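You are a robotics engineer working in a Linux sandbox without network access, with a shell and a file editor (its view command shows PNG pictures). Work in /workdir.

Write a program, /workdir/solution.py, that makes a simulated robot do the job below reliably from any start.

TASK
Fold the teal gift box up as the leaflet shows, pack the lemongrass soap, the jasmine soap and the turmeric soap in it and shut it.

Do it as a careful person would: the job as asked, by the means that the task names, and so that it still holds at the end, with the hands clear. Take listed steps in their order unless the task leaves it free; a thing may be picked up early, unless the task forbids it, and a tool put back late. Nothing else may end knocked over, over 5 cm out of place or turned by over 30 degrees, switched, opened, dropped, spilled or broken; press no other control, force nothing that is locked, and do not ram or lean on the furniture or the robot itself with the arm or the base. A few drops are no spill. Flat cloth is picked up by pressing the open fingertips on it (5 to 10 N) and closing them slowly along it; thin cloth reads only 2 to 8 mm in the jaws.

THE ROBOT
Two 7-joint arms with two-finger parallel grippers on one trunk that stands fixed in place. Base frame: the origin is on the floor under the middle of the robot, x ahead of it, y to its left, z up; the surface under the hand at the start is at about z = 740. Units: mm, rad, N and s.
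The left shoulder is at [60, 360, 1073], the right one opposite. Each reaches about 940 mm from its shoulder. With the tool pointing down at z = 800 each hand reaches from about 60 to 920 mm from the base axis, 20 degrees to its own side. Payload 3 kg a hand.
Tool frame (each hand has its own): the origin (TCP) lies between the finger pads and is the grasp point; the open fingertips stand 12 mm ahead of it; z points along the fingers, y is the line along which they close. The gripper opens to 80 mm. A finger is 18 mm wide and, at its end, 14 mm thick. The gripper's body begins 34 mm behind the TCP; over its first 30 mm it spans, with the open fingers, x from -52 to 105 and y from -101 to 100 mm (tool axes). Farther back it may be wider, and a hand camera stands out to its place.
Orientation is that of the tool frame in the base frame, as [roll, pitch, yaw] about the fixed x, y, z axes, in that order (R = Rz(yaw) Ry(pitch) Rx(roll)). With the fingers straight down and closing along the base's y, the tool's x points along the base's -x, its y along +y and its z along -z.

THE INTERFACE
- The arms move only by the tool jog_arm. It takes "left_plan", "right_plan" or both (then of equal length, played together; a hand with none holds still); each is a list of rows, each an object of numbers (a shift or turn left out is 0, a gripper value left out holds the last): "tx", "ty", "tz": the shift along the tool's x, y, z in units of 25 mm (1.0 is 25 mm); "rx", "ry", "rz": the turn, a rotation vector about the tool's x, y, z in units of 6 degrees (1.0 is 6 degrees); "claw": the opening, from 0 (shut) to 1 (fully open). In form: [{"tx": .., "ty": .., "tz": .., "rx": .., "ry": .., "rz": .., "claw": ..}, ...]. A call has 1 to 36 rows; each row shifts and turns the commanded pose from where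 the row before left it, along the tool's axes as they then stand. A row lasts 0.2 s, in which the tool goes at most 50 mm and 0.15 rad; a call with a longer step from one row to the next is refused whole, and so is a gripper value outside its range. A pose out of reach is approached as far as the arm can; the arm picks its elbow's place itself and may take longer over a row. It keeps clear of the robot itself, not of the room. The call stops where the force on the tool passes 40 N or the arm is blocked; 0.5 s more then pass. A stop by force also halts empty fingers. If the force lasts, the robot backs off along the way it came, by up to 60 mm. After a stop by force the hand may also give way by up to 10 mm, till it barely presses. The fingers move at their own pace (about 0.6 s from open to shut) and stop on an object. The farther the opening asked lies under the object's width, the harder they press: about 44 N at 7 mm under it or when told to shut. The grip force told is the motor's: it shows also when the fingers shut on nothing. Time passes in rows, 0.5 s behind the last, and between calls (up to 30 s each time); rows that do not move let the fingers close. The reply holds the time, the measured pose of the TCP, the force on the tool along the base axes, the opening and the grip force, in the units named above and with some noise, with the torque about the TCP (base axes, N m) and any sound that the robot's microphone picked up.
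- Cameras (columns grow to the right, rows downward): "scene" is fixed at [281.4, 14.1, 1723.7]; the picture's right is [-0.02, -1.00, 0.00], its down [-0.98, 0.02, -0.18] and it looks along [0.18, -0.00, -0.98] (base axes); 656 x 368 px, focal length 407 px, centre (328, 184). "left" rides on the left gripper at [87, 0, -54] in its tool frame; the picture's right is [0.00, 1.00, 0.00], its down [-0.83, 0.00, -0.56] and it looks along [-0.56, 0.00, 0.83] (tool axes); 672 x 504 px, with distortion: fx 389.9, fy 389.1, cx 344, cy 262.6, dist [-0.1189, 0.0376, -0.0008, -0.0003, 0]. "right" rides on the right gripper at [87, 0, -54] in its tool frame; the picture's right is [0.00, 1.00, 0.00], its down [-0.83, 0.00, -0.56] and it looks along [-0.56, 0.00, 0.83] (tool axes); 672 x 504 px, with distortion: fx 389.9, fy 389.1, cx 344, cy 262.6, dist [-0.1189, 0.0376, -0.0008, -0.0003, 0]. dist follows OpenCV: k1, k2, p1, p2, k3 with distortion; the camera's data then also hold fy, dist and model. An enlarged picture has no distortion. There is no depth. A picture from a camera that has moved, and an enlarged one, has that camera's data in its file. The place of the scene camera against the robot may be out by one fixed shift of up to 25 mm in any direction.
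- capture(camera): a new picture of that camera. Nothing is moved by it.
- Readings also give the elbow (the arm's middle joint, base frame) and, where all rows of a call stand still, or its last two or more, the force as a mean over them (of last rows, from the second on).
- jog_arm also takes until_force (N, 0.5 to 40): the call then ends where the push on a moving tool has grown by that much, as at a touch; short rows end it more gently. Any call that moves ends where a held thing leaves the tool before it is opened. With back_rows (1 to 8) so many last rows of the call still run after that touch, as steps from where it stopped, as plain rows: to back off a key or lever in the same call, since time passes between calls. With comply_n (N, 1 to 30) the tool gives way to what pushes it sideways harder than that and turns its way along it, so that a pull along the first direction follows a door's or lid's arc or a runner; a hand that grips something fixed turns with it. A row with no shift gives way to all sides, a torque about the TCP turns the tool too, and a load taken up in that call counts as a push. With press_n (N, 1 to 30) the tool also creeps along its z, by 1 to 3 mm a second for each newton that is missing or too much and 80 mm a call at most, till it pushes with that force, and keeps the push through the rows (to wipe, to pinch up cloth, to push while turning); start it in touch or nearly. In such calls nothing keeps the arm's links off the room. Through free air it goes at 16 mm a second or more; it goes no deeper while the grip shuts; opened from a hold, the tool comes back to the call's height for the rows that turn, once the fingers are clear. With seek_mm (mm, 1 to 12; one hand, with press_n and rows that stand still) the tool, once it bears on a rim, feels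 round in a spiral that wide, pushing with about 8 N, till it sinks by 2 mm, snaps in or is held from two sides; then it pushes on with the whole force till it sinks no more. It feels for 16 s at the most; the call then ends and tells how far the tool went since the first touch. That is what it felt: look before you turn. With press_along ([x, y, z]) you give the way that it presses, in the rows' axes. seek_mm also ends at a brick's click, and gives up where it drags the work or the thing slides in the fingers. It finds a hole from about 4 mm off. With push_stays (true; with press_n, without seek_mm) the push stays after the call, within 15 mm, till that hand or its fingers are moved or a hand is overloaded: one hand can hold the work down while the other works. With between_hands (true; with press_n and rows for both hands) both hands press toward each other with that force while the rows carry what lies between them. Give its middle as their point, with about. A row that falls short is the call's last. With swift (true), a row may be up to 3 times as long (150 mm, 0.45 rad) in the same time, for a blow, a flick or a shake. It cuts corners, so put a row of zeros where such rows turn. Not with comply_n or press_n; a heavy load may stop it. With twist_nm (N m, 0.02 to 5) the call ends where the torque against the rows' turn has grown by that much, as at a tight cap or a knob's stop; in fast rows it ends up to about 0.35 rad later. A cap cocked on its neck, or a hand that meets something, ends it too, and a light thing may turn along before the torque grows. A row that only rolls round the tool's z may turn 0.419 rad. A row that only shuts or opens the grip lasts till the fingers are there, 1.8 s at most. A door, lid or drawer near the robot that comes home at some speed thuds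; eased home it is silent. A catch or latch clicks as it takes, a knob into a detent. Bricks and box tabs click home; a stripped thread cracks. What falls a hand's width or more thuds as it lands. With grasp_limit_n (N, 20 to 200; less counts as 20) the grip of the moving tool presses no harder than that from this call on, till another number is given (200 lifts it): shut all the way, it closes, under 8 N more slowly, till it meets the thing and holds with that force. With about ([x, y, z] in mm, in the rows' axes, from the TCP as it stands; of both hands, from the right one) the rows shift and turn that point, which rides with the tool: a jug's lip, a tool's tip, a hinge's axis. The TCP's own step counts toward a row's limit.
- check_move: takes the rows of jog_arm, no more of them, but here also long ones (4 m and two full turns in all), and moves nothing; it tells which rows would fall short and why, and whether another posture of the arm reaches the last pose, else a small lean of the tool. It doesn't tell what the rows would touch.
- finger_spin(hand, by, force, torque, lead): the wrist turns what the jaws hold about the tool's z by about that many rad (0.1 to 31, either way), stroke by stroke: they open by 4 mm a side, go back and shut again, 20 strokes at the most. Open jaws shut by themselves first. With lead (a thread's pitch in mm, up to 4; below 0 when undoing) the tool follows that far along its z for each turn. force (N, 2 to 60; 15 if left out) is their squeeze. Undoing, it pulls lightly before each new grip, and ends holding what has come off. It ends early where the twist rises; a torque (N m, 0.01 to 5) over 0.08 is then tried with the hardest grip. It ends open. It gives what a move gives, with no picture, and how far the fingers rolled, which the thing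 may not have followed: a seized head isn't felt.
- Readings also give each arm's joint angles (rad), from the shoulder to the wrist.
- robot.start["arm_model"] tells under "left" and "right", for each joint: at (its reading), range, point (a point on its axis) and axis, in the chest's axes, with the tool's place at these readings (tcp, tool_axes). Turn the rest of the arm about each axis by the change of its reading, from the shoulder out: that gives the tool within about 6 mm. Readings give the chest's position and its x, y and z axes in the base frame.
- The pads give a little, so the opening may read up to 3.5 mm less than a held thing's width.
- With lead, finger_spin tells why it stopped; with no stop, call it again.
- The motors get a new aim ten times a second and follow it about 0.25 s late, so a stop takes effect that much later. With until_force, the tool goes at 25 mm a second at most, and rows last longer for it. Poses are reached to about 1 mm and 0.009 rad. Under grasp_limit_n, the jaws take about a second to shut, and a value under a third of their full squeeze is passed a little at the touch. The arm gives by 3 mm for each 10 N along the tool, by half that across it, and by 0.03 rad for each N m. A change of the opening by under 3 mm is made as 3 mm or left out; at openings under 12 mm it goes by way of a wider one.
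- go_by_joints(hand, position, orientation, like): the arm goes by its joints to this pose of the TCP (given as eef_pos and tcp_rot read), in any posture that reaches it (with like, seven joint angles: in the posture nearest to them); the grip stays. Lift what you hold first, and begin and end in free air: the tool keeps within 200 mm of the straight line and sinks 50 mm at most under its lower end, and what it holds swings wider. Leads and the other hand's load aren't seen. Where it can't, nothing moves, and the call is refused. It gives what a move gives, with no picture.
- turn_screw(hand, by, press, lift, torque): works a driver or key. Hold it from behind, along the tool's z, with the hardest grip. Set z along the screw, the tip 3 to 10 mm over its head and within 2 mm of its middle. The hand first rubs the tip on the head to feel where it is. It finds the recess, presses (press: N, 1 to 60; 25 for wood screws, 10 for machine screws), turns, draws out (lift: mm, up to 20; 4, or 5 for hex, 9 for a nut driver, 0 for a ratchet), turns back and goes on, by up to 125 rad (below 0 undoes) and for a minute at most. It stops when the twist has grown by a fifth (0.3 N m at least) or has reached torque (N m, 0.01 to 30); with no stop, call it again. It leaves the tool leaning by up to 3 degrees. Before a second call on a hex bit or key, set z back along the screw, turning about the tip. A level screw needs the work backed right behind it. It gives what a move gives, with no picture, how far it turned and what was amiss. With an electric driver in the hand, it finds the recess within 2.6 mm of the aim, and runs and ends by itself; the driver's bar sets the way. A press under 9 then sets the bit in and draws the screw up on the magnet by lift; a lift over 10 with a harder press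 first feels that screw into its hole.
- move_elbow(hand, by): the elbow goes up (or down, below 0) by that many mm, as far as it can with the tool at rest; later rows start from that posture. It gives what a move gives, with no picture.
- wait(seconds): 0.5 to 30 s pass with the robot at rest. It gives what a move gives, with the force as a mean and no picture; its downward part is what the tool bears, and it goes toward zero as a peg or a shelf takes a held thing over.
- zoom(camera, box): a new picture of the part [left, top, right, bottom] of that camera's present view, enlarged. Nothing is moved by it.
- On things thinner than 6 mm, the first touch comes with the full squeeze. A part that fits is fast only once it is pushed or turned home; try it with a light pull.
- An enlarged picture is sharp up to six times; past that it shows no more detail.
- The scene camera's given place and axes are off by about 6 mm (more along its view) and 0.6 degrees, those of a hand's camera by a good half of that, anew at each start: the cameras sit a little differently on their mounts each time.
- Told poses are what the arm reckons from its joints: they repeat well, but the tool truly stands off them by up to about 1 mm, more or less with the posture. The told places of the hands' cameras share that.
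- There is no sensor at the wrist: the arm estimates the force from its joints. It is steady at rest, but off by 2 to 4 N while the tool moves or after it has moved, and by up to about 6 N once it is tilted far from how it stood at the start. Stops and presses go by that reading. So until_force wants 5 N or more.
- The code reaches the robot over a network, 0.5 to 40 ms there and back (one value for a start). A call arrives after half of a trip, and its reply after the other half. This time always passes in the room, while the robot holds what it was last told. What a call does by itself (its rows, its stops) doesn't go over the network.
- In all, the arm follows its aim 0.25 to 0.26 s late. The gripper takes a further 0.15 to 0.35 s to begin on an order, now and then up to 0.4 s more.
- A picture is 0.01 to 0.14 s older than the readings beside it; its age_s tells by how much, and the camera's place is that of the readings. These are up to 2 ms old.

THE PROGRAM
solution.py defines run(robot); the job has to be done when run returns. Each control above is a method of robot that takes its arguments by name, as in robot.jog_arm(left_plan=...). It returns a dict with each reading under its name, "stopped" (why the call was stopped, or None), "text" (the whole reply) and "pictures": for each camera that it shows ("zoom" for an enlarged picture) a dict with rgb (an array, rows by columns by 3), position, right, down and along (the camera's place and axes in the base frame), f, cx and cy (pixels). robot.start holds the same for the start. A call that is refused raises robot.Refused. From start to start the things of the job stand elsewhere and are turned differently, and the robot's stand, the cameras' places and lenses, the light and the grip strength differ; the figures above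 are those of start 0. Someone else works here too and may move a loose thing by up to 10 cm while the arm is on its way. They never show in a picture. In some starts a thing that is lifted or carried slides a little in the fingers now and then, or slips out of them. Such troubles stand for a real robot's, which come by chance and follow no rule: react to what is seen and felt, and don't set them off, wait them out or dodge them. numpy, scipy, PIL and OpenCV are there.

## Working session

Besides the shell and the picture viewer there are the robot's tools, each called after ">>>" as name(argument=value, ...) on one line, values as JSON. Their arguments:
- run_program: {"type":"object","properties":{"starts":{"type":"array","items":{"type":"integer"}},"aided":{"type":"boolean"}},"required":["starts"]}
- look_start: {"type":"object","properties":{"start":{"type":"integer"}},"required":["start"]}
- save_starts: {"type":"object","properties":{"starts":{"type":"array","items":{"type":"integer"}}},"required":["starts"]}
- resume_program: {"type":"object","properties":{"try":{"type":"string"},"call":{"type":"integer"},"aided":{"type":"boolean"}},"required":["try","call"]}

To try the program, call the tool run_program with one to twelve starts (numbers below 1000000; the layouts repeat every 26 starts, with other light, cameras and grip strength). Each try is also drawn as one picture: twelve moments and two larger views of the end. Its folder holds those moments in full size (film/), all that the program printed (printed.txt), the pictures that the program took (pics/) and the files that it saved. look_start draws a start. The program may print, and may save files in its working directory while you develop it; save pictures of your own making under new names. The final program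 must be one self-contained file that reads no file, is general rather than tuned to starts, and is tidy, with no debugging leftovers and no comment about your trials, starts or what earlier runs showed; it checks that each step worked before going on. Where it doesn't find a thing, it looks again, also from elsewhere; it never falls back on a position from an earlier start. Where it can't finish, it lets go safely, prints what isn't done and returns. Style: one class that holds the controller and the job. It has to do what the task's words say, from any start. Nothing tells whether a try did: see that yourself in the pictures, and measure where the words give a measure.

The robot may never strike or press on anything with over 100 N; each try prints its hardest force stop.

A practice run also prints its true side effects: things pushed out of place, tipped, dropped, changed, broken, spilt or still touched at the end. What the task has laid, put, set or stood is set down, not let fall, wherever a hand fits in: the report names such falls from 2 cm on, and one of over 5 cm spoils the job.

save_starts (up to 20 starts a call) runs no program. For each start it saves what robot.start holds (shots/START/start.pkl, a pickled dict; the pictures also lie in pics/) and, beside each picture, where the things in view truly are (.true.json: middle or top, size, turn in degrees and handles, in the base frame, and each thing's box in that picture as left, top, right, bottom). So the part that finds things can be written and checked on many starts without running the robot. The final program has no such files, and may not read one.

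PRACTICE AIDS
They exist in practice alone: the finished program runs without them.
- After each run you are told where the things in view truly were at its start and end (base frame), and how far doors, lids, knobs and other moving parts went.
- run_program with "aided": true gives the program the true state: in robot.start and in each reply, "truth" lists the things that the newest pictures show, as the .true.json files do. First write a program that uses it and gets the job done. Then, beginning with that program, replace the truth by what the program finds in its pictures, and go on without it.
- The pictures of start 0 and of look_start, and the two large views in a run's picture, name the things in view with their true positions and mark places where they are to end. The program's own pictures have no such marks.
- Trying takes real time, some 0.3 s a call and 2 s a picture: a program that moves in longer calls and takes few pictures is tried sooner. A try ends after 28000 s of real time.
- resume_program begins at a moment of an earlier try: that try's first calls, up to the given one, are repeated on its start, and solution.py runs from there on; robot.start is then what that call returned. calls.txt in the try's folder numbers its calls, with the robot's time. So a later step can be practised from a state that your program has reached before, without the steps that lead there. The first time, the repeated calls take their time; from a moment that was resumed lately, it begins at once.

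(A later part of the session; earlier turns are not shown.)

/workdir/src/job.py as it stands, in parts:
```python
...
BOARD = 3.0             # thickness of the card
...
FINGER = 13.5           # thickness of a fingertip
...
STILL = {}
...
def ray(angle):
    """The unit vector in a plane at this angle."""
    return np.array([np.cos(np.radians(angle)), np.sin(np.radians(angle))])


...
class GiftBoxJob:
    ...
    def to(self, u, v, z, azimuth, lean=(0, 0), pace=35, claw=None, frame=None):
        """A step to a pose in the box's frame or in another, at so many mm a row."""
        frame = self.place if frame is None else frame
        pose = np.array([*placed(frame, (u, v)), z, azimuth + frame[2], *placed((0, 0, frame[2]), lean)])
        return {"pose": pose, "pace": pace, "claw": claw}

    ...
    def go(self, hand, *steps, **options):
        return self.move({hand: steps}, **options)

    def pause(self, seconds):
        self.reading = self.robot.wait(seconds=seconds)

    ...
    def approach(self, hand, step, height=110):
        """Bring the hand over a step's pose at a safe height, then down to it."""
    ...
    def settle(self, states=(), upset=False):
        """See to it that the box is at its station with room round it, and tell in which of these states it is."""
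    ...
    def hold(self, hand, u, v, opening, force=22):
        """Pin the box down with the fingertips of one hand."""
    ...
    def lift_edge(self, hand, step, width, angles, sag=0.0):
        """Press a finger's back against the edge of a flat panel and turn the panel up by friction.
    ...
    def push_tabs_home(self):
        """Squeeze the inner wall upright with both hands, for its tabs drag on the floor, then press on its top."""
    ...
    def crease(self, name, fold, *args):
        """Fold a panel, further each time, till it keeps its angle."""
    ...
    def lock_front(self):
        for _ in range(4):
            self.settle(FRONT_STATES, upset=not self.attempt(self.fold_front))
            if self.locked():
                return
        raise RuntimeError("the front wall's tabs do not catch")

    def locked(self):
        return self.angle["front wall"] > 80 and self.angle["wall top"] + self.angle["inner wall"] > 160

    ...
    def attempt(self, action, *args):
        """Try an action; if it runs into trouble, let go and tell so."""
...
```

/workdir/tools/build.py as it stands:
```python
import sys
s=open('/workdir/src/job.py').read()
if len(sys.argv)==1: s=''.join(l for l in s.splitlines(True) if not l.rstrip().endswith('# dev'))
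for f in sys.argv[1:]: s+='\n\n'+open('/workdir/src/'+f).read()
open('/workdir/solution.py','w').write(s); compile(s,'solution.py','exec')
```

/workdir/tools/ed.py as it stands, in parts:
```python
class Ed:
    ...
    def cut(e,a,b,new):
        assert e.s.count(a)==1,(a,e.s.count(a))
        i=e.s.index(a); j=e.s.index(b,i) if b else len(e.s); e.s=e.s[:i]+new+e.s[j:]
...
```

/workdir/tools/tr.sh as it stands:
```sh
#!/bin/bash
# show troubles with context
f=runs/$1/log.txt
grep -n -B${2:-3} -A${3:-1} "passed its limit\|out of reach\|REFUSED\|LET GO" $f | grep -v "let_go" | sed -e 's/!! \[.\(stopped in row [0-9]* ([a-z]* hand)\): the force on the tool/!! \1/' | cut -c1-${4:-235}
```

>>> run_program(starts=[75,57,67,60], aided=true)

```text
start 75: the program ran to its end; ended at 1044 s after 480 calls; force stops 0; side effects: none; picture: runs/075_start75/film.png
truly, at the start (base frame, mm): teal gift box middle [389.0, -9.0, 741.0], turned -99.0 degrees; teal gift box inside top [391.0, -9.0, 743.0], turned -99.0 degrees; jasmine soap middle [497.0, 265.0, 752.0], turned 127.0 degrees; turmeric soap middle [468.0, -222.0, 752.0], turned -11.0 degrees; teal gift box right lid wing middle [531.0, -138.0, 741.0], turned to 0.0 degrees (shut 90.0, open 0.0); leaflet middle [737.0, -106.0, 873.0], turned -100.0 degrees; teal gift box right back ear middle [451.0, -136.0, 741.0], turned to 0.0 degrees (shut 90.0, open 0.0); teal gift box lid middle [545.0, -33.0, 741.0], turned to -0.0 degrees (shut 90.0, open 0.0); teal gift box lid flap middle [616.0, -44.0, 741.0], turned to 0.0 degrees (shut 90.0, open 0.0); teal gift box back wall middle [470.0, -21.0, 741.0], turned to -0.0 degrees (shut 90.0, open 0.0); teal gift box right side middle [372.0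, -124.0, 741.0], turned to 0.0 degrees (shut 90.0, open 0.0); teal gift box left lid wing middle [564.0, 72.0, 741.0], turned to 0.0 degrees (shut 90.0, open 0.0); teal gift box left back ear middle [487.0, 93.0, 741.0], turned to 0.0 degrees (shut 90.0, open 0.0); teal gift box right front ear middle [290.0, -111.0, 741.0], turned to 0.0 degrees (shut 90.0, open 0.0); teal gift box front wall middle [309.0, 4.0, 741.0], turned to -0.0 degrees (shut 90.0, open 0.0); teal gift box left side middle [407.0, 106.0, 741.0], turned to 0.0 degrees (shut 90.0, open 0.0)
truly, at the end (base frame, mm): teal gift box middle [346.0, 5.0, 741.0], turned -97.0 degrees; teal gift box inside top [347.0, 5.0, 743.0], turned -97.0 degrees; teal gift box left lid wing middle [362.0, 95.0, 765.0], turned to 93.6 degrees (shut 90.0, open 0.0); teal gift box left side middle [358.0, 101.0, 761.0], turned to 89.4 degrees (shut 90.0, open 0.0); teal gift box right lid wing middle [339.0, -87.0, 765.0], turned to 89.4 degrees (shut 90.0, open 0.0); teal gift box right back ear middle [394.0, -76.0, 761.0], turned to 89.3 degrees (shut 90.0, open 0.0); teal gift box right side middle [333.0, -91.0, 761.0], turned to 89.3 degrees (shut 90.0, open 0.0); teal gift box lid middle [353.0, 4.0, 779.0], turned to 94.7 degrees (shut 90.0, open 0.0); teal gift box wall top middle [287.0, 12.0, 781.0], turned to 85.3 degrees (shut 90.0, open 0.0); teal gift box back wall middle [408.0, -3.0, 761.0], turned to 86.8 degrees (shut 90.0, open 0.0); teal gift box lid flap middle [296.0, 11.0, 762.0], turned to 84.7 degrees (shut 90.0, open 0.0); teal gift box inner wall middle [291.0, 12.0, 762.0], turned to 93.6 degrees (shut 90.0, open 0.0); teal gift box front wall middle [284.0, 13.0, 761.0], turned to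 89.2 degrees (shut 90.0, open 0.0); leaflet middle [737.0, -106.0, 873.0], turned -100.0 degrees
truly, parts that move: teal gift box right lid wing turns from 90 (shut) to 0 (open) degrees: 0 at the start, 0 to 158.4 on the way, 89.4 at the end; teal gift box right back ear turns from 90 (shut) to 0 (open) degrees: 0 at the start, -37.9 to 146.6 on the way, 89.3 at the end; teal gift box lid turns from 90 (shut) to 0 (open) degrees: -0 at the start, -1.5 to 94.7 on the way, 94.7 at the end; teal gift box lid flap turns from 90 (shut) to 0 (open) degrees: 0 at the start, 0 to 105.9 on the way, 84.7 at the end; teal gift box back wall turns from 90 (shut) to 0 (open) degrees: -0 at the start, -0 to 90.7 on the way, 86.8 at the end; teal gift box right side turns from 90 (shut) to 0 (open) degrees: 0 at the start, 0 to 148.7 on the way, 89.3 at the end; teal gift box left lid wing turns from 90 (shut) to 0 (open) degrees: 0 at the start, 0 to 159.1 on the way, 93.6 at the end; teal gift box left back ear turns from 90 (shut) to 0 (open) degrees: 0 at the start, -43.4 to 145.3 on the way, 89.2 at the end
The box is folded, packed and shut.
480 calls RW89 RBE89 LID95 FL85 BW87 RS89 LW94 LBE89 RFE90 FW89 LS89 WT85 LFE90 IW94

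start 57: the program ran to its end; ended at 1099 s after 496 calls; force stops 1, the hardest at 40 N; side effects: none; picture: runs/075_start57/film.png
truly, at the start (base frame, mm): teal gift box middle [438.0, -41.0, 741.0], turned 103.0 degrees; lemongrass soap middle [280.0, 259.0, 752.0], turned -59.0 degrees; teal gift box inside top [436.0, -41.0, 743.0], turned 103.0 degrees; jasmine soap middle [514.0, 263.0, 752.0], turned -29.0 degrees; turmeric soap middle [488.0, -206.0, 752.0], turned 71.0 degrees; leaflet middle [777.0, 6.0, 873.0], turned -99.0 degrees; teal gift box left front ear middle [545.0, -135.0, 741.0], turned to 0.0 degrees (shut 90.0, open 0.0); teal gift box right front ear middle [492.0, 91.0, 741.0], turned to 0.0 degrees (shut 90.0, open 0.0); teal gift box right side middle [412.0, 72.0, 741.0], turned to 0.0 degrees (shut 90.0, open 0.0); teal gift box left side middle [465.0, -154.0, 741.0], turned to 0.0 degrees (shut 90.0, open 0.0); teal gift box inner wall middle [561.0, -12.0, 741.0], turned to 0.0 degrees (shut 90.0, open 0.0); teal gift box wall top middle [539.0, -17.0, 741.0], turned to -0.0 degrees (shut 90.0, open 0.0); teal gift box front wall middle [517.0, -22.0, 741.0], turned to -0.0 degrees (shut 90.0, open 0.0); teal gift box right back ear middle [333.0, 54.0, 741.0], turned to 0.0 degrees (shut 90.0, open 0.0); teal gift box left back ear middle [386.0, -172.0, 741.0], turned to 0.0 degrees (shut 90.0, open 0.0); teal gift box back wall middle [359.0, -59.0, 741.0], turned to -0.0 degrees (shut 90.0, open 0.0)
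truly, at the end (base frame, mm): teal gift box middle [395.0, 0.0, 742.0], turned -90.0 degrees; lemongrass soap middle [390.0, 280.0, 752.0], turned -59.0 degrees; teal gift box inside top [397.0, 0.0, 743.0], turned -90.0 degrees; jasmine soap middle [492.0, 360.0, 752.0], turned -28.0 degrees; turmeric soap middle [490.0, -299.0, 752.0], turned 71.0 degrees; teal gift box right side middle [396.0, -97.0, 761.0], turned to 88.5 degrees (shut 90.0, open 0.0); teal gift box left side middle [395.0, 97.0, 761.0], turned to 88.2 degrees (shut 90.0, open 0.0); teal gift box left back ear middle [455.0, 75.0, 762.0], turned to 85.2 degrees (shut 90.0, open 0.0); teal gift box right back ear middle [456.0, -75.0, 761.0], turned to 85.1 degrees (shut 90.0, open 0.0); teal gift box left front ear middle [335.0, 72.0, 762.0], turned to 85.5 degrees (shut 90.0, open 0.0); teal gift box right front ear middle [336.0, -73.0, 762.0], turned to 85.5 degrees (shut 90.0, open 0.0); teal gift box inner wall middle [302.0, -1.0, 789.0], turned to 7.0 degrees (shut 90.0, open 0.0); teal gift box right lid wing middle [556.0, -106.0, 742.0], turned to 0.1 degrees (shut 90.0, open 0.0); teal gift box left lid wing middle [555.0, 107.0, 742.0], turned to 0.1 degrees (shut 90.0, open 0.0); teal gift box back wall middle [477.0, 0.0, 742.0], turned to -0.0 degrees (shut 90.0, open 0.0); teal gift box wall top middle [301.0, -1.0, 766.0], turned to 53.6 degrees (shut 90.0, open 0.0)
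truly, parts that move: teal gift box left front ear turns from 90 (shut) to 0 (open) degrees: 0 at the start, -38.5 to 145.7 on the way, 85.5 at the end; teal gift box right front ear turns from 90 (shut) to 0 (open) degrees: 0 at the start, -40.8 to 145.3 on the way, 85.5 at the end; teal gift box right side turns from 90 (shut) to 0 (open) degrees: 0 at the start, 0 to 149.4 on the way, 88.5 at the end; teal gift box left side turns from 90 (shut) to 0 (open) degrees: 0 at the start, 0 to 148.8 on the way, 88.2 at the end; teal gift box inner wall turns from 90 (shut) to 0 (open) degrees: 0 at the start, -1.2 to 16.2 on the way, 7 at the end; teal gift box wall top turns from 90 (shut) to 0 (open) degrees: -0 at the start, -0 to 94.3 on the way, 53.6 at the end; teal gift box front wall turns from 90 (shut) to 0 (open) degrees: -0 at the start, -0.1 to 81.6 on the way, 33.2 at the end; teal gift box right back ear turns from 90 (shut) to 0 (open) degrees: 0 at the start, -40.8 to 145.1 on the way, 85.1 at the end
While arranging things: stopped in row 24 (left hand): the force on the tool passed its limit at 40 N (the readings are from after the stop); the commanded pose is now the measured one
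Trying again: stopped in row 13 (right hand): the force on the tool changed by as much as was asked; the commanded pose now lies on the row's line, as far along as the tool got
Trying again: stopped in row 13 (right hand): the force on the tool changed by as much as was asked; the commanded pose now lies on the row's line, as far along as the tool got
Trying again: stopped in row 12 (right hand): the force on the tool changed by as much as was asked; the commanded pose now lies on the row's line, as far along as the tool got
Trying again: stopped in row 11 (right hand): the force on the tool changed by as much as was asked; the commanded pose now lies on the row's line, as far along as the tool got
Giving up: the front wall's tabs do not catch. Not done: lock the front wall; fold the left wing; fold the right wing; fold the flap; make room for the lid; fold the back wall; pack the lemongrass soap; pack the jasmine soap; pack the turmeric soap; shut the lid
496 calls LFE86 RFE86 RS88 LS88 IW7 WT54 FW33 RBE85 LBE85 BW-0 LID0 RW0 LW0 FL0

start 67: the program ran to its end; ended at 1211 s after 549 calls; force stops 1, the hardest at 40 N; side effects: none; picture: runs/075_start67/film.png
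truly, at the start (base frame, mm): teal gift box middle [379.0, 36.0, 741.0], turned -53.0 degrees; lemongrass soap middle [419.0, 272.0, 752.0], turned 20.0 degrees; teal gift box inside top [380.0, 37.0, 743.0], turned -53.0 degrees; jasmine soap middle [568.0, 270.0, 752.0], turned 80.0 degrees; turmeric soap middle [445.0, -225.0, 752.0], turned 85.0 degrees; teal gift box right back ear middle [513.0, -7.0, 741.0], turned to 0.0 degrees (shut 90.0, open 0.0); teal gift box right side middle [449.0, -57.0, 741.0], turned to 0.0 degrees (shut 90.0, open 0.0); teal gift box right lid wing middle [570.0, 49.0, 741.0], turned to 0.0 degrees (shut 90.0, open 0.0); teal gift box right front ear middle [384.0, -106.0, 741.0], turned to 0.0 degrees (shut 90.0, open 0.0); leaflet middle [759.0, 90.0, 873.0], turned -87.0 degrees; teal gift box left lid wing middle [441.0, 217.0, 741.0], turned to 0.0 degrees (shut 90.0, open 0.0); teal gift box back wall middle [443.0, 85.0, 741.0], turned to -0.0 degrees (shut 90.0, open 0.0); teal gift box left back ear middle [372.0, 177.0, 741.0], turned to 0.0 degrees (shut 90.0, open 0.0); teal gift box lid middle [504.0, 131.0, 741.0], turned to -0.0 degrees (shut 90.0, open 0.0); teal gift box lid flap middle [560.0, 175.0, 741.0], turned to 0.0 degrees (shut 90.0, open 0.0); teal gift box front wall middle [314.0, -14.0, 741.0], turned to -0.0 degrees (shut 90.0, open 0.0)
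truly, at the end (base frame, mm): teal gift box middle [346.0, 4.0, 741.0], turned -93.0 degrees; teal gift box inside top [348.0, 4.0, 743.0], turned -93.0 degrees; teal gift box left lid wing middle [356.0, 94.0, 765.0], turned to 95.1 degrees (shut 90.0, open 0.0); teal gift box right lid wing middle [347.0, -89.0, 765.0], turned to 89.5 degrees (shut 90.0, open 0.0); teal gift box left side middle [351.0, 100.0, 761.0], turned to 89.2 degrees (shut 90.0, open 0.0); teal gift box right side middle [342.0, -93.0, 761.0], turned to 89.4 degrees (shut 90.0, open 0.0); teal gift box right back ear middle [401.0, -74.0, 761.0], turned to 89.2 degrees (shut 90.0, open 0.0); teal gift box lid middle [354.0, 3.0, 779.0], turned to 94.4 degrees (shut 90.0, open 0.0); teal gift box back wall middle [409.0, 1.0, 761.0], turned to 86.9 degrees (shut 90.0, open 0.0); teal gift box wall top middle [288.0, 7.0, 781.0], turned to 87.4 degrees (shut 90.0, open 0.0); teal gift box lid flap middle [296.0, 6.0, 763.0], turned to 85.0 degrees (shut 90.0, open 0.0); teal gift box inner wall middle [292.0, 6.0, 762.0], turned to 91.5 degrees (shut 90.0, open 0.0); teal gift box front wall middle [285.0, 7.0, 761.0], turned to 89.2 degrees (shut 90.0, open 0.0); leaflet middle [759.0, 90.0, 873.0], turned -87.0 degrees
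truly, parts that move: teal gift box right back ear turns from 90 (shut) to 0 (open) degrees: 0 at the start, -41.1 to 145.7 on the way, 89.2 at the end; teal gift box right side turns from 90 (shut) to 0 (open) degrees: 0 at the start, 0 to 149.5 on the way, 89.4 at the end; teal gift box right lid wing turns from 90 (shut) to 0 (open) degrees: 0 at the start, 0 to 158.4 on the way, 89.5 at the end; teal gift box right front ear turns from 90 (shut) to 0 (open) degrees: 0 at the start, -41.1 to 145.2 on the way, 89.5 at the end; teal gift box left lid wing turns from 90 (shut) to 0 (open) degrees: 0 at the start, 0 to 162 on the way, 95.1 at the end; teal gift box back wall turns from 90 (shut) to 0 (open) degrees: -0 at the start, -0.1 to 90.7 on the way, 86.9 at the end; teal gift box left back ear turns from 90 (shut) to 0 (open) degrees: 0 at the start, -35.2 to 145.4 on the way, 89.3 at the end; teal gift box lid turns from 90 (shut) to 0 (open) degrees: -0 at the start, -1.5 to 94.4 on the way, 94.4 at the end
Trying again: stopped in row 9 (right hand): the force on the tool passed its limit at 40 N (the readings are from after the stop); the commanded pose is now the measured one
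The box is folded, packed and shut.
549 calls RBE89 RS89 RW90 RFE90 LW95 BW87 LBE89 LID94 FL85 FW89 LS89 WT87 LFE90 IW92

start 60: the program ran to its end; ended at 1348 s after 612 calls; force stops 1, the hardest at 44 N; side effects: none; picture: runs/075_start60/film.png
truly, at the start (base frame, mm): teal gift box middle [554.0, -82.0, 741.0], turned 123.0 degrees; lemongrass soap middle [549.0, 249.0, 752.0], turned 154.0 degrees; teal gift box inside top [552.0, -83.0, 743.0], turned 123.0 degrees; jasmine soap middle [368.0, 118.0, 752.0], turned 83.0 degrees; turmeric soap middle [680.0, -289.0, 752.0], turned 15.0 degrees; teal gift box left back ear middle [549.0, -223.0, 741.0], turned to 0.0 degrees (shut 90.0, open 0.0); teal gift box left lid wing middle [477.0, -258.0, 741.0], turned to 0.0 degrees (shut 90.0, open 0.0); teal gift box left side middle [616.0, -180.0, 741.0], turned to 0.0 degrees (shut 90.0, open 0.0); teal gift box right front ear middle [560.0, 60.0, 741.0], turned to 0.0 degrees (shut 90.0, open 0.0); teal gift box inner wall middle [660.0, -14.0, 741.0], turned to 0.0 degrees (shut 90.0, open 0.0); teal gift box wall top middle [641.0, -26.0, 741.0], turned to -0.0 degrees (shut 90.0, open 0.0); teal gift box left front ear middle [686.0, -135.0, 741.0], turned to 0.0 degrees (shut 90.0, open 0.0); teal gift box front wall middle [622.0, -38.0, 741.0], turned to -0.0 degrees (shut 90.0, open 0.0); teal gift box back wall middle [485.0, -126.0, 741.0], turned to -0.0 degrees (shut 90.0, open 0.0); teal gift box lid middle [421.0, -168.0, 741.0], turned to -0.0 degrees (shut 90.0, open 0.0); leaflet middle [872.0, -76.0, 873.0], turned -80.0 degrees
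truly, at the end (base frame, mm): teal gift box middle [393.0, 1.0, 741.0], turned -94.0 degrees; teal gift box inside top [395.0, 1.0, 743.0], turned -94.0 degrees; teal gift box left lid wing middle [404.0, 91.0, 765.0], turned to 93.4 degrees (shut 90.0, open 0.0); teal gift box right lid wing middle [391.0, -91.0, 765.0], turned to 90.0 degrees (shut 90.0, open 0.0); teal gift box left side middle [400.0, 97.0, 761.0], turned to 89.3 degrees (shut 90.0, open 0.0); teal gift box right side middle [386.0, -96.0, 761.0], turned to 89.3 degrees (shut 90.0, open 0.0); teal gift box right back ear middle [446.0, -77.0, 761.0], turned to 89.4 degrees (shut 90.0, open 0.0); teal gift box lid middle [400.0, 0.0, 779.0], turned to 94.6 degrees (shut 90.0, open 0.0); teal gift box back wall middle [456.0, -4.0, 761.0], turned to 86.9 degrees (shut 90.0, open 0.0); teal gift box wall top middle [335.0, 5.0, 781.0], turned to 86.2 degrees (shut 90.0, open 0.0); teal gift box lid flap middle [343.0, 4.0, 762.0], turned to 84.7 degrees (shut 90.0, open 0.0); teal gift box inner wall middle [338.0, 5.0, 762.0], turned to 92.7 degrees (shut 90.0, open 0.0); teal gift box front wall middle [331.0, 5.0, 761.0], turned to 89.2 degrees (shut 90.0, open 0.0)
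truly, parts that move: teal gift box left back ear turns from 90 (shut) to 0 (open) degrees: 0 at the start, -31.8 to 145.5 on the way, 89.3 at the end; teal gift box left lid wing turns from 90 (shut) to 0 (open) degrees: 0 at the start, 0 to 159.1 on the way, 93.4 at the end; teal gift box left side turns from 90 (shut) to 0 (open) degrees: 0 at the start, 0 to 147.3 on the way, 89.3 at the end; teal gift box right front ear turns from 90 (shut) to 0 (open) degrees: 0 at the start, -28.6 to 146 on the way, 89.5 at the end; teal gift box inner wall turns from 90 (shut) to 0 (open) degrees: 0 at the start, -0.6 to 109.8 on the way, 92.7 at the end; teal gift box wall top turns from 90 (shut) to 0 (open) degrees: -0 at the start, -0 to 98.2 on the way, 86.2 at the end; teal gift box left front ear turns from 90 (shut) to 0 (open) degrees: 0 at the start, -31.9 to 145.7 on the way, 89.5 at the end; teal gift box front wall turns from 90 (shut) to 0 (open) degrees: -0 at the start, -0 to 90.7 on the way, 89.2 at the end
Trying again: stopped in row 3 (left hand): the force on the tool passed its limit at 44 N (the readings are from after the stop); the commanded pose is now the measured one
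The box is folded, packed and shut.
612 calls LBE89 LW93 LS89 RFE90 IW93 WT86 LFE90 FW89 BW87 LID95 RS89 RBE89 RW90 FL85
```

```bash
cd /workdir; awk '/=== 7/,/=== end/' runs/075_start57/log.txt | cut -c1-230 | grep -v "let_go\|stand_b\|set_elbow\|ascent" | head -70
```

```text
=== 7 lock the front wall (call 316)
317 692s approach:228<hold:966 L[100.1 27.2 110.5]a90 F[-1 1 2] w80/0 s43y435 err[1.2 -0.0 0.1] 
318 693s approach:233<hold:966 L[99.8 27.5 75.3]a90 F[-1 1 1] w80/0 s43y426 err[1.2 -0.0 0.1] 
   fit [319, 320] True [(180, 186), (121, 125)] [396.5 0.2 0.5] err[1.3 -0.4 0.1] sp[-0.1 0.3] RFE85/85
321 699s land:240<hold:968 L[99.9 27.4 4.1]a90 F[-3 6 22] w80/0 s43y409 err[1.2 -0.2 0.1] 
322 701s approach:228<lift_edge:982 R[-167.0 -57.9 75.2]a-90 F[0 -1 -2] w0/14 s31y397 err[1.1 -0.3 0.1] 
323 702s approach:233<lift_edge:982 R[-166.6 -58.1 10.5]a-90 F[0 1 2] w0/15 s32y353 err[1.1 -0.3 0.1] 
324 705s land:240<lift_edge:983 R[-166.5 -58.0 0.4]a-90 F[1 -2 4] w0/15 s32y349 err[1.1 -0.2 0.2] 
325 707s lift_edge:986<fold_front:1061 R[-160.4 -58.9 0.9]a-90 F[-8 -5 4] w0/15 s32y352 err[0.4 0.1 0.0] 
326 713s lift_edge:995<fold_front:1061 R[-120.7 -57.8 65.2]a-90 F[0 -1 -1] w0/15 s30y392 err[-0.8 -0.1 -0.0] WT6 FW6
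327 717s fold_front:1062<lock_front:1134 R[-182.8 -58.5 7.4]a-89 F[2 -0 2] w30/0 s29y335 err[-0.8 -0.1 -0.0] 
328 721s fold_front:1064<lock_front:1134 R[-122.1 -58.6 62.5]a-89 F[-3 -2 2] w29/0 s27y379 err[-1.1 0.1 -0.1] IW13 WT52 FW29
329 724s fold_front:1065<lock_front:1134 R[-66.8 -58.3 55.6]a-89 F[0 -4 2] w30/0 s30y387 err[-1.2 0.1 -0.2] RFE87 IW11 WT80 FW66
330 727s fold_front:1066<lock_front:1134 R[-52.0 -57.9 37.7]a-89 F[2 -5 7] w30/0 s31y384 err[-1.2 0.1 -0.2] RFE89 RS90 LS90 IW16 WT93 FW82 !! ["stopped in row 13 (right hand): the force on the tool changed by as much as was asked;
   LET GO
   fit [337, 338, 340, 341] True [(368, 441), (393, 501)] [402.8 0.5 0.8] err[2.2 0.2 0.1] sp[-0.1 0.6] RFE85/86
   read FW 50/42.7 WT 38/49.9 IW 12/7.0
   fit [337, 338, 340, 341] True [(366, 380), (426, 443)] [402.9 0.4 0.8] err[2.3 0.1 0.1] sp[-0.1 0.6] FW47/43 WT38/50 IW12/7
   soap lemongrass [337, 338, 340, 341] True [391.2 280.2 31.1] err[1.2 0.2 0.1] z12
   soap jasmine [337, 338, 340, 341] True [493.4 360.3 62.4] err[1.4 0.3 0.4] z12
   soap turmeric [337, 338, 340, 341] True [492.6 -298.9 161.2] err[2.6 0.1 0.2] z12
350 777s slide_box:903<arrange:932 L[0.0 61.7 169.9]a90 F[2 2 -0] w80/0 s45y493 R[-0.2 -62.2 170.3]a-90 F[1 -1 2] w79/0 s45y494 err[2.3 0.2 0.0] 
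   fit [351, 352] True [(194, 205), (149, 154)] [400.8 -0.4 0.9] err[0.2 -0.6 0.1] sp[-0.2 0.8] WT42/50 IW16/7
353 779s slide_box:905<arrange:932 L[0.4 61.8 49.6]a90 F[1 1 0] w12/0 s42y450 R[-0.4 -61.8 49.9]a-89 F[2 -2 1] w11/0 s42y452 err[0.2 -0.6 0.1] 
354 783s land:240<slide_box:907 L[1.0 61.4 4.9]a90 F[-1 -0 12] w11/0 s42y437 err[0.2 -0.6 0.1] IW12 WT80 FW20
355 787s land:240<slide_box:907 R[0.1 -62.1 4.9]a-89 F[0 -3 12] w11/0 s43y439 err[0.2 -0.6 0.1] 
356 789s slide_box:908<arrange:932 L[-4.3 62.1 4.9]a90 F[4 -0 14] w12/2 s42y436 R[-7.2 -61.8 4.7]a-91 F[7 -1 10] w12/2 s42y437 err[5.1 -0.8 0.7] WT76 FW17
357 791s slide_box:909<arrange:932 L[-6.9 62.9 89.8]a90 F[-1 0 0] w12/0 s42y464 R[-9.6 -62.3 90.1]a-91 F[1 -2 -0] w11/0 s42y464 err[6.9 -1.2 0.9] IW8 WT50 FW30
   fit [362, 363] True [(243, 246), (266, 268)] [396.3 0.9 0.2] err[2.2 0.2 0.1] sp[0.3 0.7] FW34/30 WT40/50 IW15/8
   fit [372, 373] True [(219, 226), (170, 177)] [395.4 0.8 0.3] err[1.2 0.1 0.2] sp[-0.0 0.3] WT42/50 IW17/8
   read FW 50/30.4 WT 38/49.8 IW 12/7.5
   fit [372, 373] True [(220, 228), (170, 177)] [395.3 0.8 0.3] err[1.1 0.1 0.2] sp[-0.1 0.2] WT41/50 IW16/8
374 826s approach:228<hold:966 L[99.7 27.8 110.8]a90 F[-0 0 1] w80/0 s45y441 err[1.0 0.1 0.1] 
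375 827s approach:233<hold:966 L[100.1 27.9 74.9]a90 F[2 2 2] w80/0 s45y433 err[1.1 -0.0 0.1] 
   fit [376, 377] True [(148, 157), (121, 125)] [395.5 0.4 0.3] err[1.4 -0.4 0.1] sp[0.0 0.5] WT42/50 IW17/8
378 833s land:240<hold:968 L[100.1 28.1 4.2]a90 F[-5 6 23] w80/0 s45y416 err[1.4 -0.4 0.1] 
379 835s approach:228<lift_edge:982 R[-167.3 -57.9 75.1]a-90 F[2 -0 0] w0/14 s31y394 err[1.1 -0.2 -0.0] 
380 836s approach:233<lift_edge:982 R[-166.8 -57.7 12.2]a-89 F[-0 -0 3] w0/13 s31y351 err[1.2 -0.2 0.1] IW11 WT70 FW11
381 839s land:240<lift_edge:983 R[-166.7 -57.8 3.3]a-90 F[-1 -2 12] w0/13 s31y345 err[1.1 -0.2 0.1] IW13 WT79 FW-0
382 841s fold_front:1062<lock_front:1134 R[-183.2 -58.2 10.3]a-90 F[1 -2 2] w30/0 s30y337 err[1.2 -0.2 0.1] IW8 WT49 FW14
383 845s fold_front:1064<lock_front:1134 R[-121.5 -58.2 65.6]a-90 F[-0 0 1] w30/0 s28y382 err[1.2 -0.2 0.1] WT56 FW34
384 848s fold_front:1065<lock_front:1134 R[-67.7 -57.9 54.9]a-90 F[-0 -2 2] w30/0 s30y388 err[1.1 -0.0 -0.0] RFE87 IW12 WT82 FW66
385 851s fold_front:1066<lock_front:1134 R[-53.2 -57.9 40.8]a-90 F[-1 -3 7] w30/0 s31y387 err[-1.0 -0.0 -0.0] RFE88 IW15 WT92 FW77 !! ["stopped in row 13 (right hand): the force on the tool changed by as much as was asked; the com
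   LET GO
   fit [392, 393, 395, 396] True [(373, 394), (395, 473)] [399.7 0.3 0.7] err[1.9 -0.0 0.1] sp[-0.0 0.5] FW35/40 WT42/51 IW17/7
   read FW 50/40.3 WT 38/50.6 IW 12/7.1
   fit [392, 393, 395, 396] True [(364, 377), (418, 431)] [399.7 0.4 0.7] err[1.8 0.0 0.1] sp[-0.0 0.5] FW46/40 WT39/51 IW13/7
   soap lemongrass [392, 393, 395, 396] True [390.6 279.7 30.0] err[0.6 -0.3 -1.0] z12
   soap jasmine [392, 393, 395, 396] True [493.6 360.1 62.2] err[1.6 0.1 0.2] z12
   soap turmeric [392, 393, 395, 396] True [492.1 -298.5 -18.3] err[2.1 0.5 0.7] z12
   fit [405, 406] True [(204, 215), (161, 166)] [399.0 0.2 0.7] err[1.2 -0.1 0.1] sp[-0.1 0.0] WT42/51 IW16/7
   read FW 50/40.3 WT 38/50.6 IW 12/7.1
   fit [405, 406] True [(203, 216), (159, 164)] [399.0 0.2 0.7] err[1.2 -0.1 0.1] sp[-0.1 -0.0] WT41/51 IW16/7
407 902s approach:228<hold:966 L[99.6 28.0 109.9]a90 F[-2 0 1] w80/0 s44y439 err[1.2 -0.1 0.1] 
408 904s approach:233<hold:966 L[100.0 27.7 74.6]a91 F[1 0 2] w80/0 s45y434 err[1.3 -0.1 0.1] 
   fit [409, 410] True [(151, 155), (109, 115)] [399.0 -0.3 0.7] err[1.3 -0.7 0.1] sp[-0.0 0.6] WT43/51 IW17/7
411 909s land:240<hold:968 L[100.2 27.6 3.9]a91 F[-4 6 23] w80/0 s45y416 err[1.3 -0.5 0.1] 
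412 911s approach:228<lift_edge:982 R[-166.6 -58.2 75.7]a-90 F[-0 -1 2] w0/16 s32y399 err[1.3 -0.4 0.1] 
413 913s approach:233<lift_edge:982 R[-167.0 -57.7 12.3]a-89 F[-2 -0 6] w0/16 s31y354 err[1.3 -0.2 0.1] IW13 WT82 FW13
414 916s land:240<lift_edge:983 R[-166.4 -57.4 2.4]a-89 F[0 0 9] w0/17 s31y348 err[1.3 -0.3 0.1] IW16 WT94 FW-0
415 918s fold_front:1062<lock_front:1134 R[-182.9 -57.6 9.6]a-89 F[-0 1 3] w30/0 s30y339 err[1.3 -0.2 0.1] IW8 WT53 FW14
416 922s fold_front:1064<lock_front:1134 R[-121.1 -58.3 64.4]a-89 F[0 -1 -1] w30/0 s28y384 err[1.3 -0.2 0.1] WT59 FW32
417 925s fold_front:1065<lock_front:1134 R[-67.1 -58.0 54.9]a-89 F[-1 -2 2] w30/0 s30y390 err[1.2 -0.1 -0.0] IW12 WT82 FW66
418 928s fold_front:1066<lock_front:1134 R[-53.6 -57.7 41.4]a-89 F[0 -1 4] w30/0 s32y389 err[-1.7 -0.5 -0.1] RFE88 IW16 WT93 FW72 !! ["stopped in row 12 (right hand): the force on the tool changed by as much as was asked; the comm
   LET GO
   fit [425, 426, 428, 429] True [(386, 402), (402, 410)] [404.8 0.6 1.0] err[2.1 0.3 -0.0] sp[-0.0 0.7] FW40/36 WT42/53 IW17/7
   read FW 50/35.5 WT 38/53.0 IW 12/7.0
   fit [425, 426, 428, 429] True [(388, 406), (418, 427)] [404.8 0.6 1.0] err[2.1 0.2 0.0] sp[-0.0 0.7] FW43/36 WT39/53 IW13/7
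   soap lemongrass [425, 426, 428, 429] True [390.7 279.8 31.2] err[0.7 -0.2 0.2] z12
   soap jasmine [425, 426, 428, 429] True [493.7 360.2 62.4] err[1.7 0.2 0.4] z12
```

```bash
cd /workdir; awk '/=== 7/,/=== 8/' runs/075_start67/log.txt | cut -c1-200 | grep  "fold_front\|push_tabs" | head -40; tools/tr.sh 075_start67 3 1; tools/tr.sh 075_start60 3 1; tools/tr.sh 075_start57 3 1 | head -8
```

```text
257 564s lift_edge:986<fold_front:1061 R[-159.5 -57.7 0.9]a-91 F[-4 2 5] w0/19 s31y342 err[-0.2 -0.8 -0.1] 
258 569s lift_edge:995<fold_front:1061 R[-121.7 -58.3 66.2]a-91 F[-5 2 6] w0/20 s29y386 err[-1.4 -0.3 -0.3] FW34 WT24 IW14
259 574s fold_front:1062<lock_front:1134 R[-182.5 -58.0 7.4]a-91 F[1 3 1] w30/0 s28y326 err[-1.4 -0.3 -0.3] FW12 WT7 IW-0
260 578s fold_front:1064<lock_front:1134 R[-122.2 -57.4 62.7]a-91 F[-4 0 4] w29/0 s26y371 err[-1.5 -0.2 -0.2] FW49 WT22 IW11
261 581s fold_front:1065<lock_front:1134 R[-65.8 -58.1 57.0]a-91 F[-0 1 8] w30/0 s28y380 err[-1.5 -0.2 -0.2] RS88 RFE90 FW91 WT45
262 586s fold_front:1066<lock_front:1134 R[-47.2 -58.0 8.2]a-91 F[2 3 5] w30/1 s30y369 err[-1.5 -0.2 -0.2] RS90 LS90 WT98 IW51
263 588s rise:223<push_tabs_home:1074 L[99.3 28.3 70.7]a90 F[1 1 1] w80/0 s43y424 err[0.8 0.1 -0.2] LFE90 IW49
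264 592s push_tabs_home:1075<fold_front:1067 L[-49.9 57.9 9.7]a90 F[0 2 -1] w40/0 s35y400 err[1.5 0.1 -0.1] 
265 594s push_tabs_home:1078<fold_front:1067 L[-51.4 57.8 9.2]a90 F[-0 0 2] w24/1 s35y399 R[-50.9 -58.1 9.0]a-91 F[-0 2 -1] w24/2 s30y368 err[-0.5 0.5 0.5] FW89 IW59
266 596s push_tabs_home:1078<fold_front:1067 L[-54.2 57.6 9.5]a89 F[-1 0 1] w13/11 s35y397 R[-54.0 -58.4 8.4]a-91 F[2 3 -1] w15/0 s30y368 err[-2.6 0.6 0.6] WT72 IW102 !! ['stopped in row 4 (left hand)
267 597s push_tabs_home:1078<fold_front:1067 L[-56.7 58.0 8.6]a90 F[0 -0 0] w9/16 s35y397 R[-56.9 -58.3 8.7]a-91 F[1 2 1] w12/0 s30y367 err[-2.6 -1.0 0.0] LS88 IW109 !! ['stopped in row 6 (left hand):
268 598s push_tabs_home:1078<fold_front:1067 L[-58.3 58.0 8.8]a89 F[-2 0 1] w9/25 s35y397 R[-57.6 -57.8 8.8]a-91 F[3 1 -0] w9/25 s30y366 err[-0.5 -1.3 0.4] WT80 IW101
269 600s push_tabs_home:1078<fold_front:1067 L[-58.4 58.0 8.8]a89 F[-2 0 1] w9/25 s35y397 R[-57.6 -57.8 8.8]a-91 F[3 1 -0] w9/25 s30y366 err[-0.5 -1.3 0.4] 
270 604s push_tabs_home:1081<fold_front:1067 L[-51.2 57.8 46.3]a89 F[-1 0 0] w0/18 s33y407 err[-0.0 -1.7 0.2] 
271 606s push_tabs_home:1084<fold_front:1067 L[-51.7 57.6 41.8]a89 F[1 3 12] w0/18 s33y405 R[-57.9 -57.7 8.6]a-91 F[-0 1 6] w9/25 s30y366 err[-0.0 -1.7 0.2]  !! ['heard: click, click']
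272 610s push_tabs_home:1086<fold_front:1067 R[-58.0 -58.5 89.7]a-91 F[0 2 1] w22/0 s26y392 err[-0.0 -1.7 0.2] WT82 IW97
273 613s push_tabs_home:1088<fold_front:1067 L[-51.6 57.5 40.7]a89 F[2 3 28] w0/18 s33y404 err[-0.0 -1.7 0.2] WT88 IW91
274 615s rise:223<push_tabs_home:1089 L[-52.5 58.1 91.0]a89 F[-1 2 -4] w0/18 s33y427 err[0.5 -2.2 0.0] 
182-193 408s approach:233<fold_ear:1036 L[-98.0 95.9 21.7]a0 F[-0 1 2] w36/0 s49y472 err[-0.4 -1.3 0.0] 
183-194 414s fold_ear:1037<crease:1122 L[-25.3 73.7 22.1]a146 F[-2 3 -1] w2/25 s46y450 err[-0.5 -1.3 -0.0] LS91 LFE146
184-195 420s fold_ear:1038<crease:1122 L[-25.2 73.8 22.1]a146 F[-2 3 -1] w2/25 s46y450 R[0.5 -64.4 3.8]a-90 F[-1 0 16] w50/0 s40y434 err[-0.5 -1.3 -0.0] 
185:196 423s fold_ear:1039<crease:1122 L[-59.6 56.2 22.4]a87 F[1 -2 -0] w30/0 s49y443 err[-0.4 -1.1 0.1] LS88 LFE86 !! stopped in row 9 (right hand) passed its limit at 40 N (the readings are from after the stop); the commanded pose is
188:   LET GO
189-199 435s stand_back:297<overview:571 L[-60.0 55.0 270.0]a87 F[-1 1 -1] w80/0 s54y524 R[0.9 -63.7 270.6]a-90 F[1 2 2] w80/0 s47y527 err[-0.5 -1.3 -0.0] 
350-355 789s land:240<lift_edge:983 R[167.6 -141.7 0.4]a-180 F[-4 -3 6] w0/33 s30y407 err[0.5 -0.6 -0.1] 
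351-356 791s lift_edge:986<fold_up:1014 R[168.3 -134.7 0.5]a-181 F[-3 -8 6] w0/32 s30y403 err[0.5 -0.6 -0.1] 
352-357 794s lift_edge:995<fold_up:1014 R[169.0 -131.2 14.7]a-181 F[2 -12 -3] w0/32 s30y400 err[0.1 -0.3 -0.3] t2 RW15
353:358 795s fold_up:1015<fold_wing:1096 R[168.2 -135.2 11.7]a-181 F[-1 -1 -1] w0/32 s30y407 err[1.1 -1.3 -0.0] RW0 !! stopped in row 3 (left hand) passed its limit at 44 N (the readings are from after the stop); the commanded pose is 
356:   LET GO
357-361 808s stand_back:297<overview:571 L[128.6 58.7 270.2]a90 F[-0 2 -1] w80/0 s46y475 R[168.3 -134.0 270.2]a-181 F[-1 -1 -2] w80/0 s19y399 err[0.5 -0.6 -0.1] 
83-93 172s slide_box:905<arrange:932 L[-13.9 -57.8 50.0]a57 F[-1 -0 1] w12/0 s52y477 R[110.2 57.5 50.0]a-123 F[1 -0 -1] w12/0 s29y405 err[-1.0 -0.1 -0.1] 
84-94 176s land:240<slide_box:907 L[-14.6 -56.9 4.9]a57 F[-4 4 12] w11/0 s52y468 err[-1.0 -0.2 -0.0] 
85-95 180s land:240<slide_box:907 R[110.5 57.9 4.7]a-123 F[1 -3 13] w11/0 s29y389 err[-1.0 -0.2 -0.0] 
86:96 185s slide_box:908<arrange:932 L[76.5 -77.7 5.6]a125 F[2 2 2] w12/0 s40y440 R[18.1 82.0 5.5]a-55 F[0 -2 -0] w12/0 s46y438 err[25.5 35.1 -52.5]  !! stopped in row 24 (left hand) passed its limit at 40 N (the readings are from afte
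89:   LET GO
90-99 198s stand_back:297<overview:571 L[75.5 -79.1 270.7]a125 F[1 1 0] w79/0 s49y546 R[16.8 83.1 269.3]a-55 F[0 -1 0] w80/0 s46y479 err[32.5 30.9 -52.0] 
--
321-330 727s fold_front:1066<lock_front:1134 R[-52.0 -57.9 37.7]a-89 F[2 -5 7] w30/0 s31y384 err[-1.2 0.1 -0.2] RFE89 RS90 LS90 IW16 WT93 FW82 !! stopped in row 13 (right hand) changed by as much as was asked; the commanded pose now li
```

```bash
cd /workdir; cp src/job.py src/job_075.py; cat > /tmp/e.py <<'E'
from ed import Ed
with Ed() as e:
    e.cut('FRONT_STATES = [dict','LID_STATES =','''FRONT = ("front wall", "wall top", "inner wall")
FRONT_STATES = [dict(zip(FRONT, (wall, *curl))) for wall in (0, 4, 8, 12, 17, 24, 32, 40, 50)
                for curl in ((0, 0), (7, 0), (14, 3), (22, 6), (22, 20), (38, 10), (52, 8), (55, 28), (55, 45), (55, 62))]
FRONT_STATES.append(dict(zip(FRONT, (90, 87, 92))))
''')
    e.cut('    def fold_front(self):','    def push_tabs_home','''    def front_step(self, out, z, pace=6, gap=0):
        """A step that puts the back of the right hand's farther finger so far out from the front wall's crease."""
        return self.to(-61.5 - out - FINGER - gap / 2, -58, z, -90, pace=pace, claw=gap)

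    def front_rim(self):
        """How far out from the crease and how high over it the front wall's free edge is."""
        return ray(np.cumsum([self.angle[name] for name in FRONT])) @ (39, 7, 39.5)

    def lift_front(self):
        """Bend the flat front wall till its edge stands clear of the table."""
        self.hold("left", 100, 28, 80, 26)
        self.lift_edge("right", self.front_step, 85.5, [*range(2, 20, 2), *range(20, 57, 3)], sag=1 / 15)
        self.go("right", self.front_step(62, 75))
        self.angle.update(zip(FRONT, (12, 7, 0)))

    def unroll_front(self):
        """Press a front wall that has curled up without locking flat again."""
        def at(u, z):
            return self.to(u, -28, z, -90, pace=6, claw=0)

        self.hold("left", 125, 50, 80, 26)
        self.approach("right", at(-10, 30))
        self.go("right", at(-95, 30), at(-116, 20), at(-125, BOARD + 1), STILL, until_force=20)
        self.pause(10)
        self.angle.update(zip(FRONT, (12, 22, 6)))

    def fold_front(self):
        """Raise the front wall by its edge, roll it over the ears and push its tabs home."""
        rim, gap = self.front_rim(), 30

        def behind(angle):
            out, z = min(82.5 - angle / 15, np.hypot(*rim) - 4) * ray(angle) + 1.5 * ray(angle - 90)
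            return self.front_step(out, max(z - 9.5, 1.5), gap=gap)

        def rolled(wall, curl):
            out, z = 39 * ray(wall) + 7 * ray(wall + 0.58 * curl) + 23.5 * ray(wall + curl) + 1.5 * ray(wall + curl - 90)
            return self.front_step(out, z + 1.5, gap=gap)

        self.hold("left", 100, 28, 80, 26)
        self.approach("right", self.front_step(rim[0] + 10, max(rim[1] - 16, 1.5), gap=gap))
        self.go("right", *map(behind, np.arange(np.degrees(np.arctan2(*rim[::-1])), 66, 4)), behind(68), STILL)
        self.go("right", *(rolled(*curl) for curl in ((62, 25), (70, 28), (77, 33), (83, 42), (86, 55), (86, 66), (86, 76))), STILL)
        straddle = (self.to(u, -58, z, -90, pace=pace) for u, z, pace in ((-54.5, 40, 3), (-51.5, 28, 3), (-49.5, 15, 3), (-49, 6, 2)))
        self.go("right", rolled(86, 90), *straddle, STILL, until_force=25)
        self.push_tabs_home()

''')
    e.cut('    def lock_front(self):','    def locked(self)','''    def lock_front(self):
        action = None
        for _ in range(10):
            if action == self.fold_front and self.angle["wall top"] + self.angle["inner wall"] > 35:
                action = self.unroll_front
            else:
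                action = self.fold_front if self.front_rim()[1] > 12 else self.lift_front
            self.settle(FRONT_STATES, upset=not self.attempt(action))
            if self.locked():
                return
        raise RuntimeError("the front wall's tabs do not catch")

''')
E
./py /tmp/e.py; cat tools/ed.py | head -20; cat src/t_exp.py; cat > src/t_exp2.py <<'E'
RESUME=('075_start57',7); LAST=7
E
./py tools/build.py t_log.py t_exp2.py; timeout 500 ./py tools/dry.py 5 250 2>&1 | tail -3; cat tools/dry.py
```

```text
class Ed:
    def __init__(e,p='/workdir/src/job.py'): e.p=p; e.s=open(p).read()
    def rep(e,a,b,n=1):
        assert e.s.count(a)==n,(a,e.s.count(a)); e.s=e.s.replace(a,b)
    def cut(e,a,b,new):
        assert e.s.count(a)==1,(a,e.s.count(a))
        i=e.s.index(a); j=e.s.index(b,i) if b else len(e.s); e.s=e.s[:i]+new+e.s[j:]
    def __enter__(e): return e
    def __exit__(e,t,*a):
        if t is None: compile(e.s,'x','exec'); open(e.p,'w').write(e.s)
RESUME=('070_start39',12,13); LAST=13
DROPS=[104,93]
_carry=GiftBoxJob.carry
def carry(j,hand,*steps):
    if DROPS and len(steps)==1 and abs(within(j.place,steps[0]['pose'][:2])[1])<60 and not j.in_tray(j.aim[hand][:2]):
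        v=DROPS.pop(0); j.go(hand,j.to(7,v*SIDE[hand],61,90*SIDE[hand],pace=25),{'claw':80},STILL,STILL,may_stop=True)
        j.robot.w('   DROP '+str(j.robot.soap)); raise RuntimeError('dropped')
    _carry(j,hand,*steps)
GiftBoxJob.carry=carry
_fs=GiftBoxJob.find_soap
def fs(j,views,n,near=None):
    r=_fs(j,views,n,near); t=j.robot.soap.get(n); j.robot.w(f"      share {getattr(j,'share',0):.2f} true uv {_f(within(j.place,t['centre'][:2]))} z{t['centre'][2]-740:.0f} yaw{t['yaw']} tilt{t.get('tilt')}"); return r
GiftBoxJob.find_soap=fs
drag_box [357.   0.   0.] 
The box is folded, packed and shut.
3203 328 {'fold_up:1018': (4, 'bump/body'), 'fold_up:1020': (4, 'body/bump'), 'fold_ear:1039': (8, 'body/bump'), 'close_lid:1251': (8, 'body/bump'), 'close_lid:1252': (8, 'bump/body')}
"""dry run: ideal arms, no vision; checks row limits and hand clearance"""
from off import *
import dev as D
from scipy.spatial.transform import Rotation as Rot
class Dry(Fake):
    Refused=type('Refused',(Exception,),{})
    def __init__(s,k):
        super().__init__(k); s.r=dict(s.start,stopped=None,text='heard: click, click'); s.worst={}; s.rows=0; s.calls=0
    def jog_arm(s,**kw):
        P={h:kw[h+'_plan'] for h in J.SIDE if h+'_plan' in kw}; n=len(next(iter(P.values()))); assert 1<=n<=36 and all(len(p)==n for p in P.values()); s.rows+=n; s.calls+=1
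        f=sys._getframe(1)
        while f.f_code.co_name in('move','go','approach','rise','land','carry','together','lift_edge','hold'): f=f.f_back
        tag=f'{f.f_code.co_name}:{f.f_lineno}'
        for i in range(n):
            S=[]
            for h in J.SIDE:
                R=Rot.from_euler('xyz',s.r[h+'_tcp_rot']).as_matrix(); p=np.array(s.r[h+'_eef_pos'],float)
                if h in P:
                    d=P[h][i]; t=25*np.array([d.get(k,0) for k in('tx','ty','tz')]); w=np.radians(6*np.array([d.get(k,0) for k in('rx','ry','rz')]))
                    assert np.linalg.norm(t)<=50 and np.linalg.norm(w)<=.15,(tag,t,w)
                    p=p+R@t; R=R@Rot.from_rotvec(w).as_matrix(); s.r[h+'_eef_pos']=p; s.r[h+'_tcp_rot']=Rot.from_matrix(R).as_euler('xyz')
                    if 'claw' in d:
                        s.r[h+'_grip_width']=80*d['claw']; s.r[h+'_grasp_force']=0
                        if d['claw']==0 and tag.startswith('push_tabs'): s.r[h+'_grip_width']=9
                        if d['claw']==0 and tag.startswith('grasp'): s.r[h+'_grip_width']=f.f_locals['span']; s.r[h+'_grasp_force']=20
                S.append((p+12.4*R[:,2]-[0,0,740],R,s.r[h+'_grip_width']))
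            if np.linalg.norm(S[0][0]-S[1][0])<300:
                g=D.hand_gap(*S)
                if g[0]<s.worst.get(tag,(12,))[0]: s.worst[tag]=(round(g[0]),g[1])
        return dict(s.r)
    def wait(s,seconds): return dict(s.r)
    def go_by_joints(s,**k): return dict(s.r)
k=int(sys.argv[1]); R=Dry(k); G=J.GiftBoxJob
G.look=lambda s,h:None; G.fit_box=lambda s,*a,**k:True; G.cluttered=lambda s,v:False; G.find_soap=lambda s,*a:True; G.set_elbow=lambda *a:0; G.find_table=lambda *a:0; G.find_box=lambda *a:True; G.lies_packed=lambda *a:True
def rc(s,v,S): s.creased+=[n for n in S[0] if n not in s.creased]
G.read_creases=rc
j=G(R); j.place=np.array(P[str(k)] if isinstance(P,dict) else P[k],float); j.front_edge=float(sys.argv[2]); ys=np.arange(-620,621,4.); j.far_edge=(ys,np.where(abs(ys)<210,j.front_edge+460,950))
for n,t in truth(k).items():
    if 'soap' in n: j.soaps[n.split()[0]]=np.array([*t['centre'][:2],t['yaw']-90.])
j.on_edge=dict.fromkeys(j.soaps,len(sys.argv)>3)
for n in ('put_aside','slide_box','drag_box'):
    def w(s,*a,f=getattr(G,n),n=n): f(s,*a); print(n,a[1] if n=='put_aside' else a[0].round(),s.soaps[a[1]].round() if n=='put_aside' else '')
    setattr(G,n,w)
j.run(); print(R.rows,R.calls,R.worst)
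```

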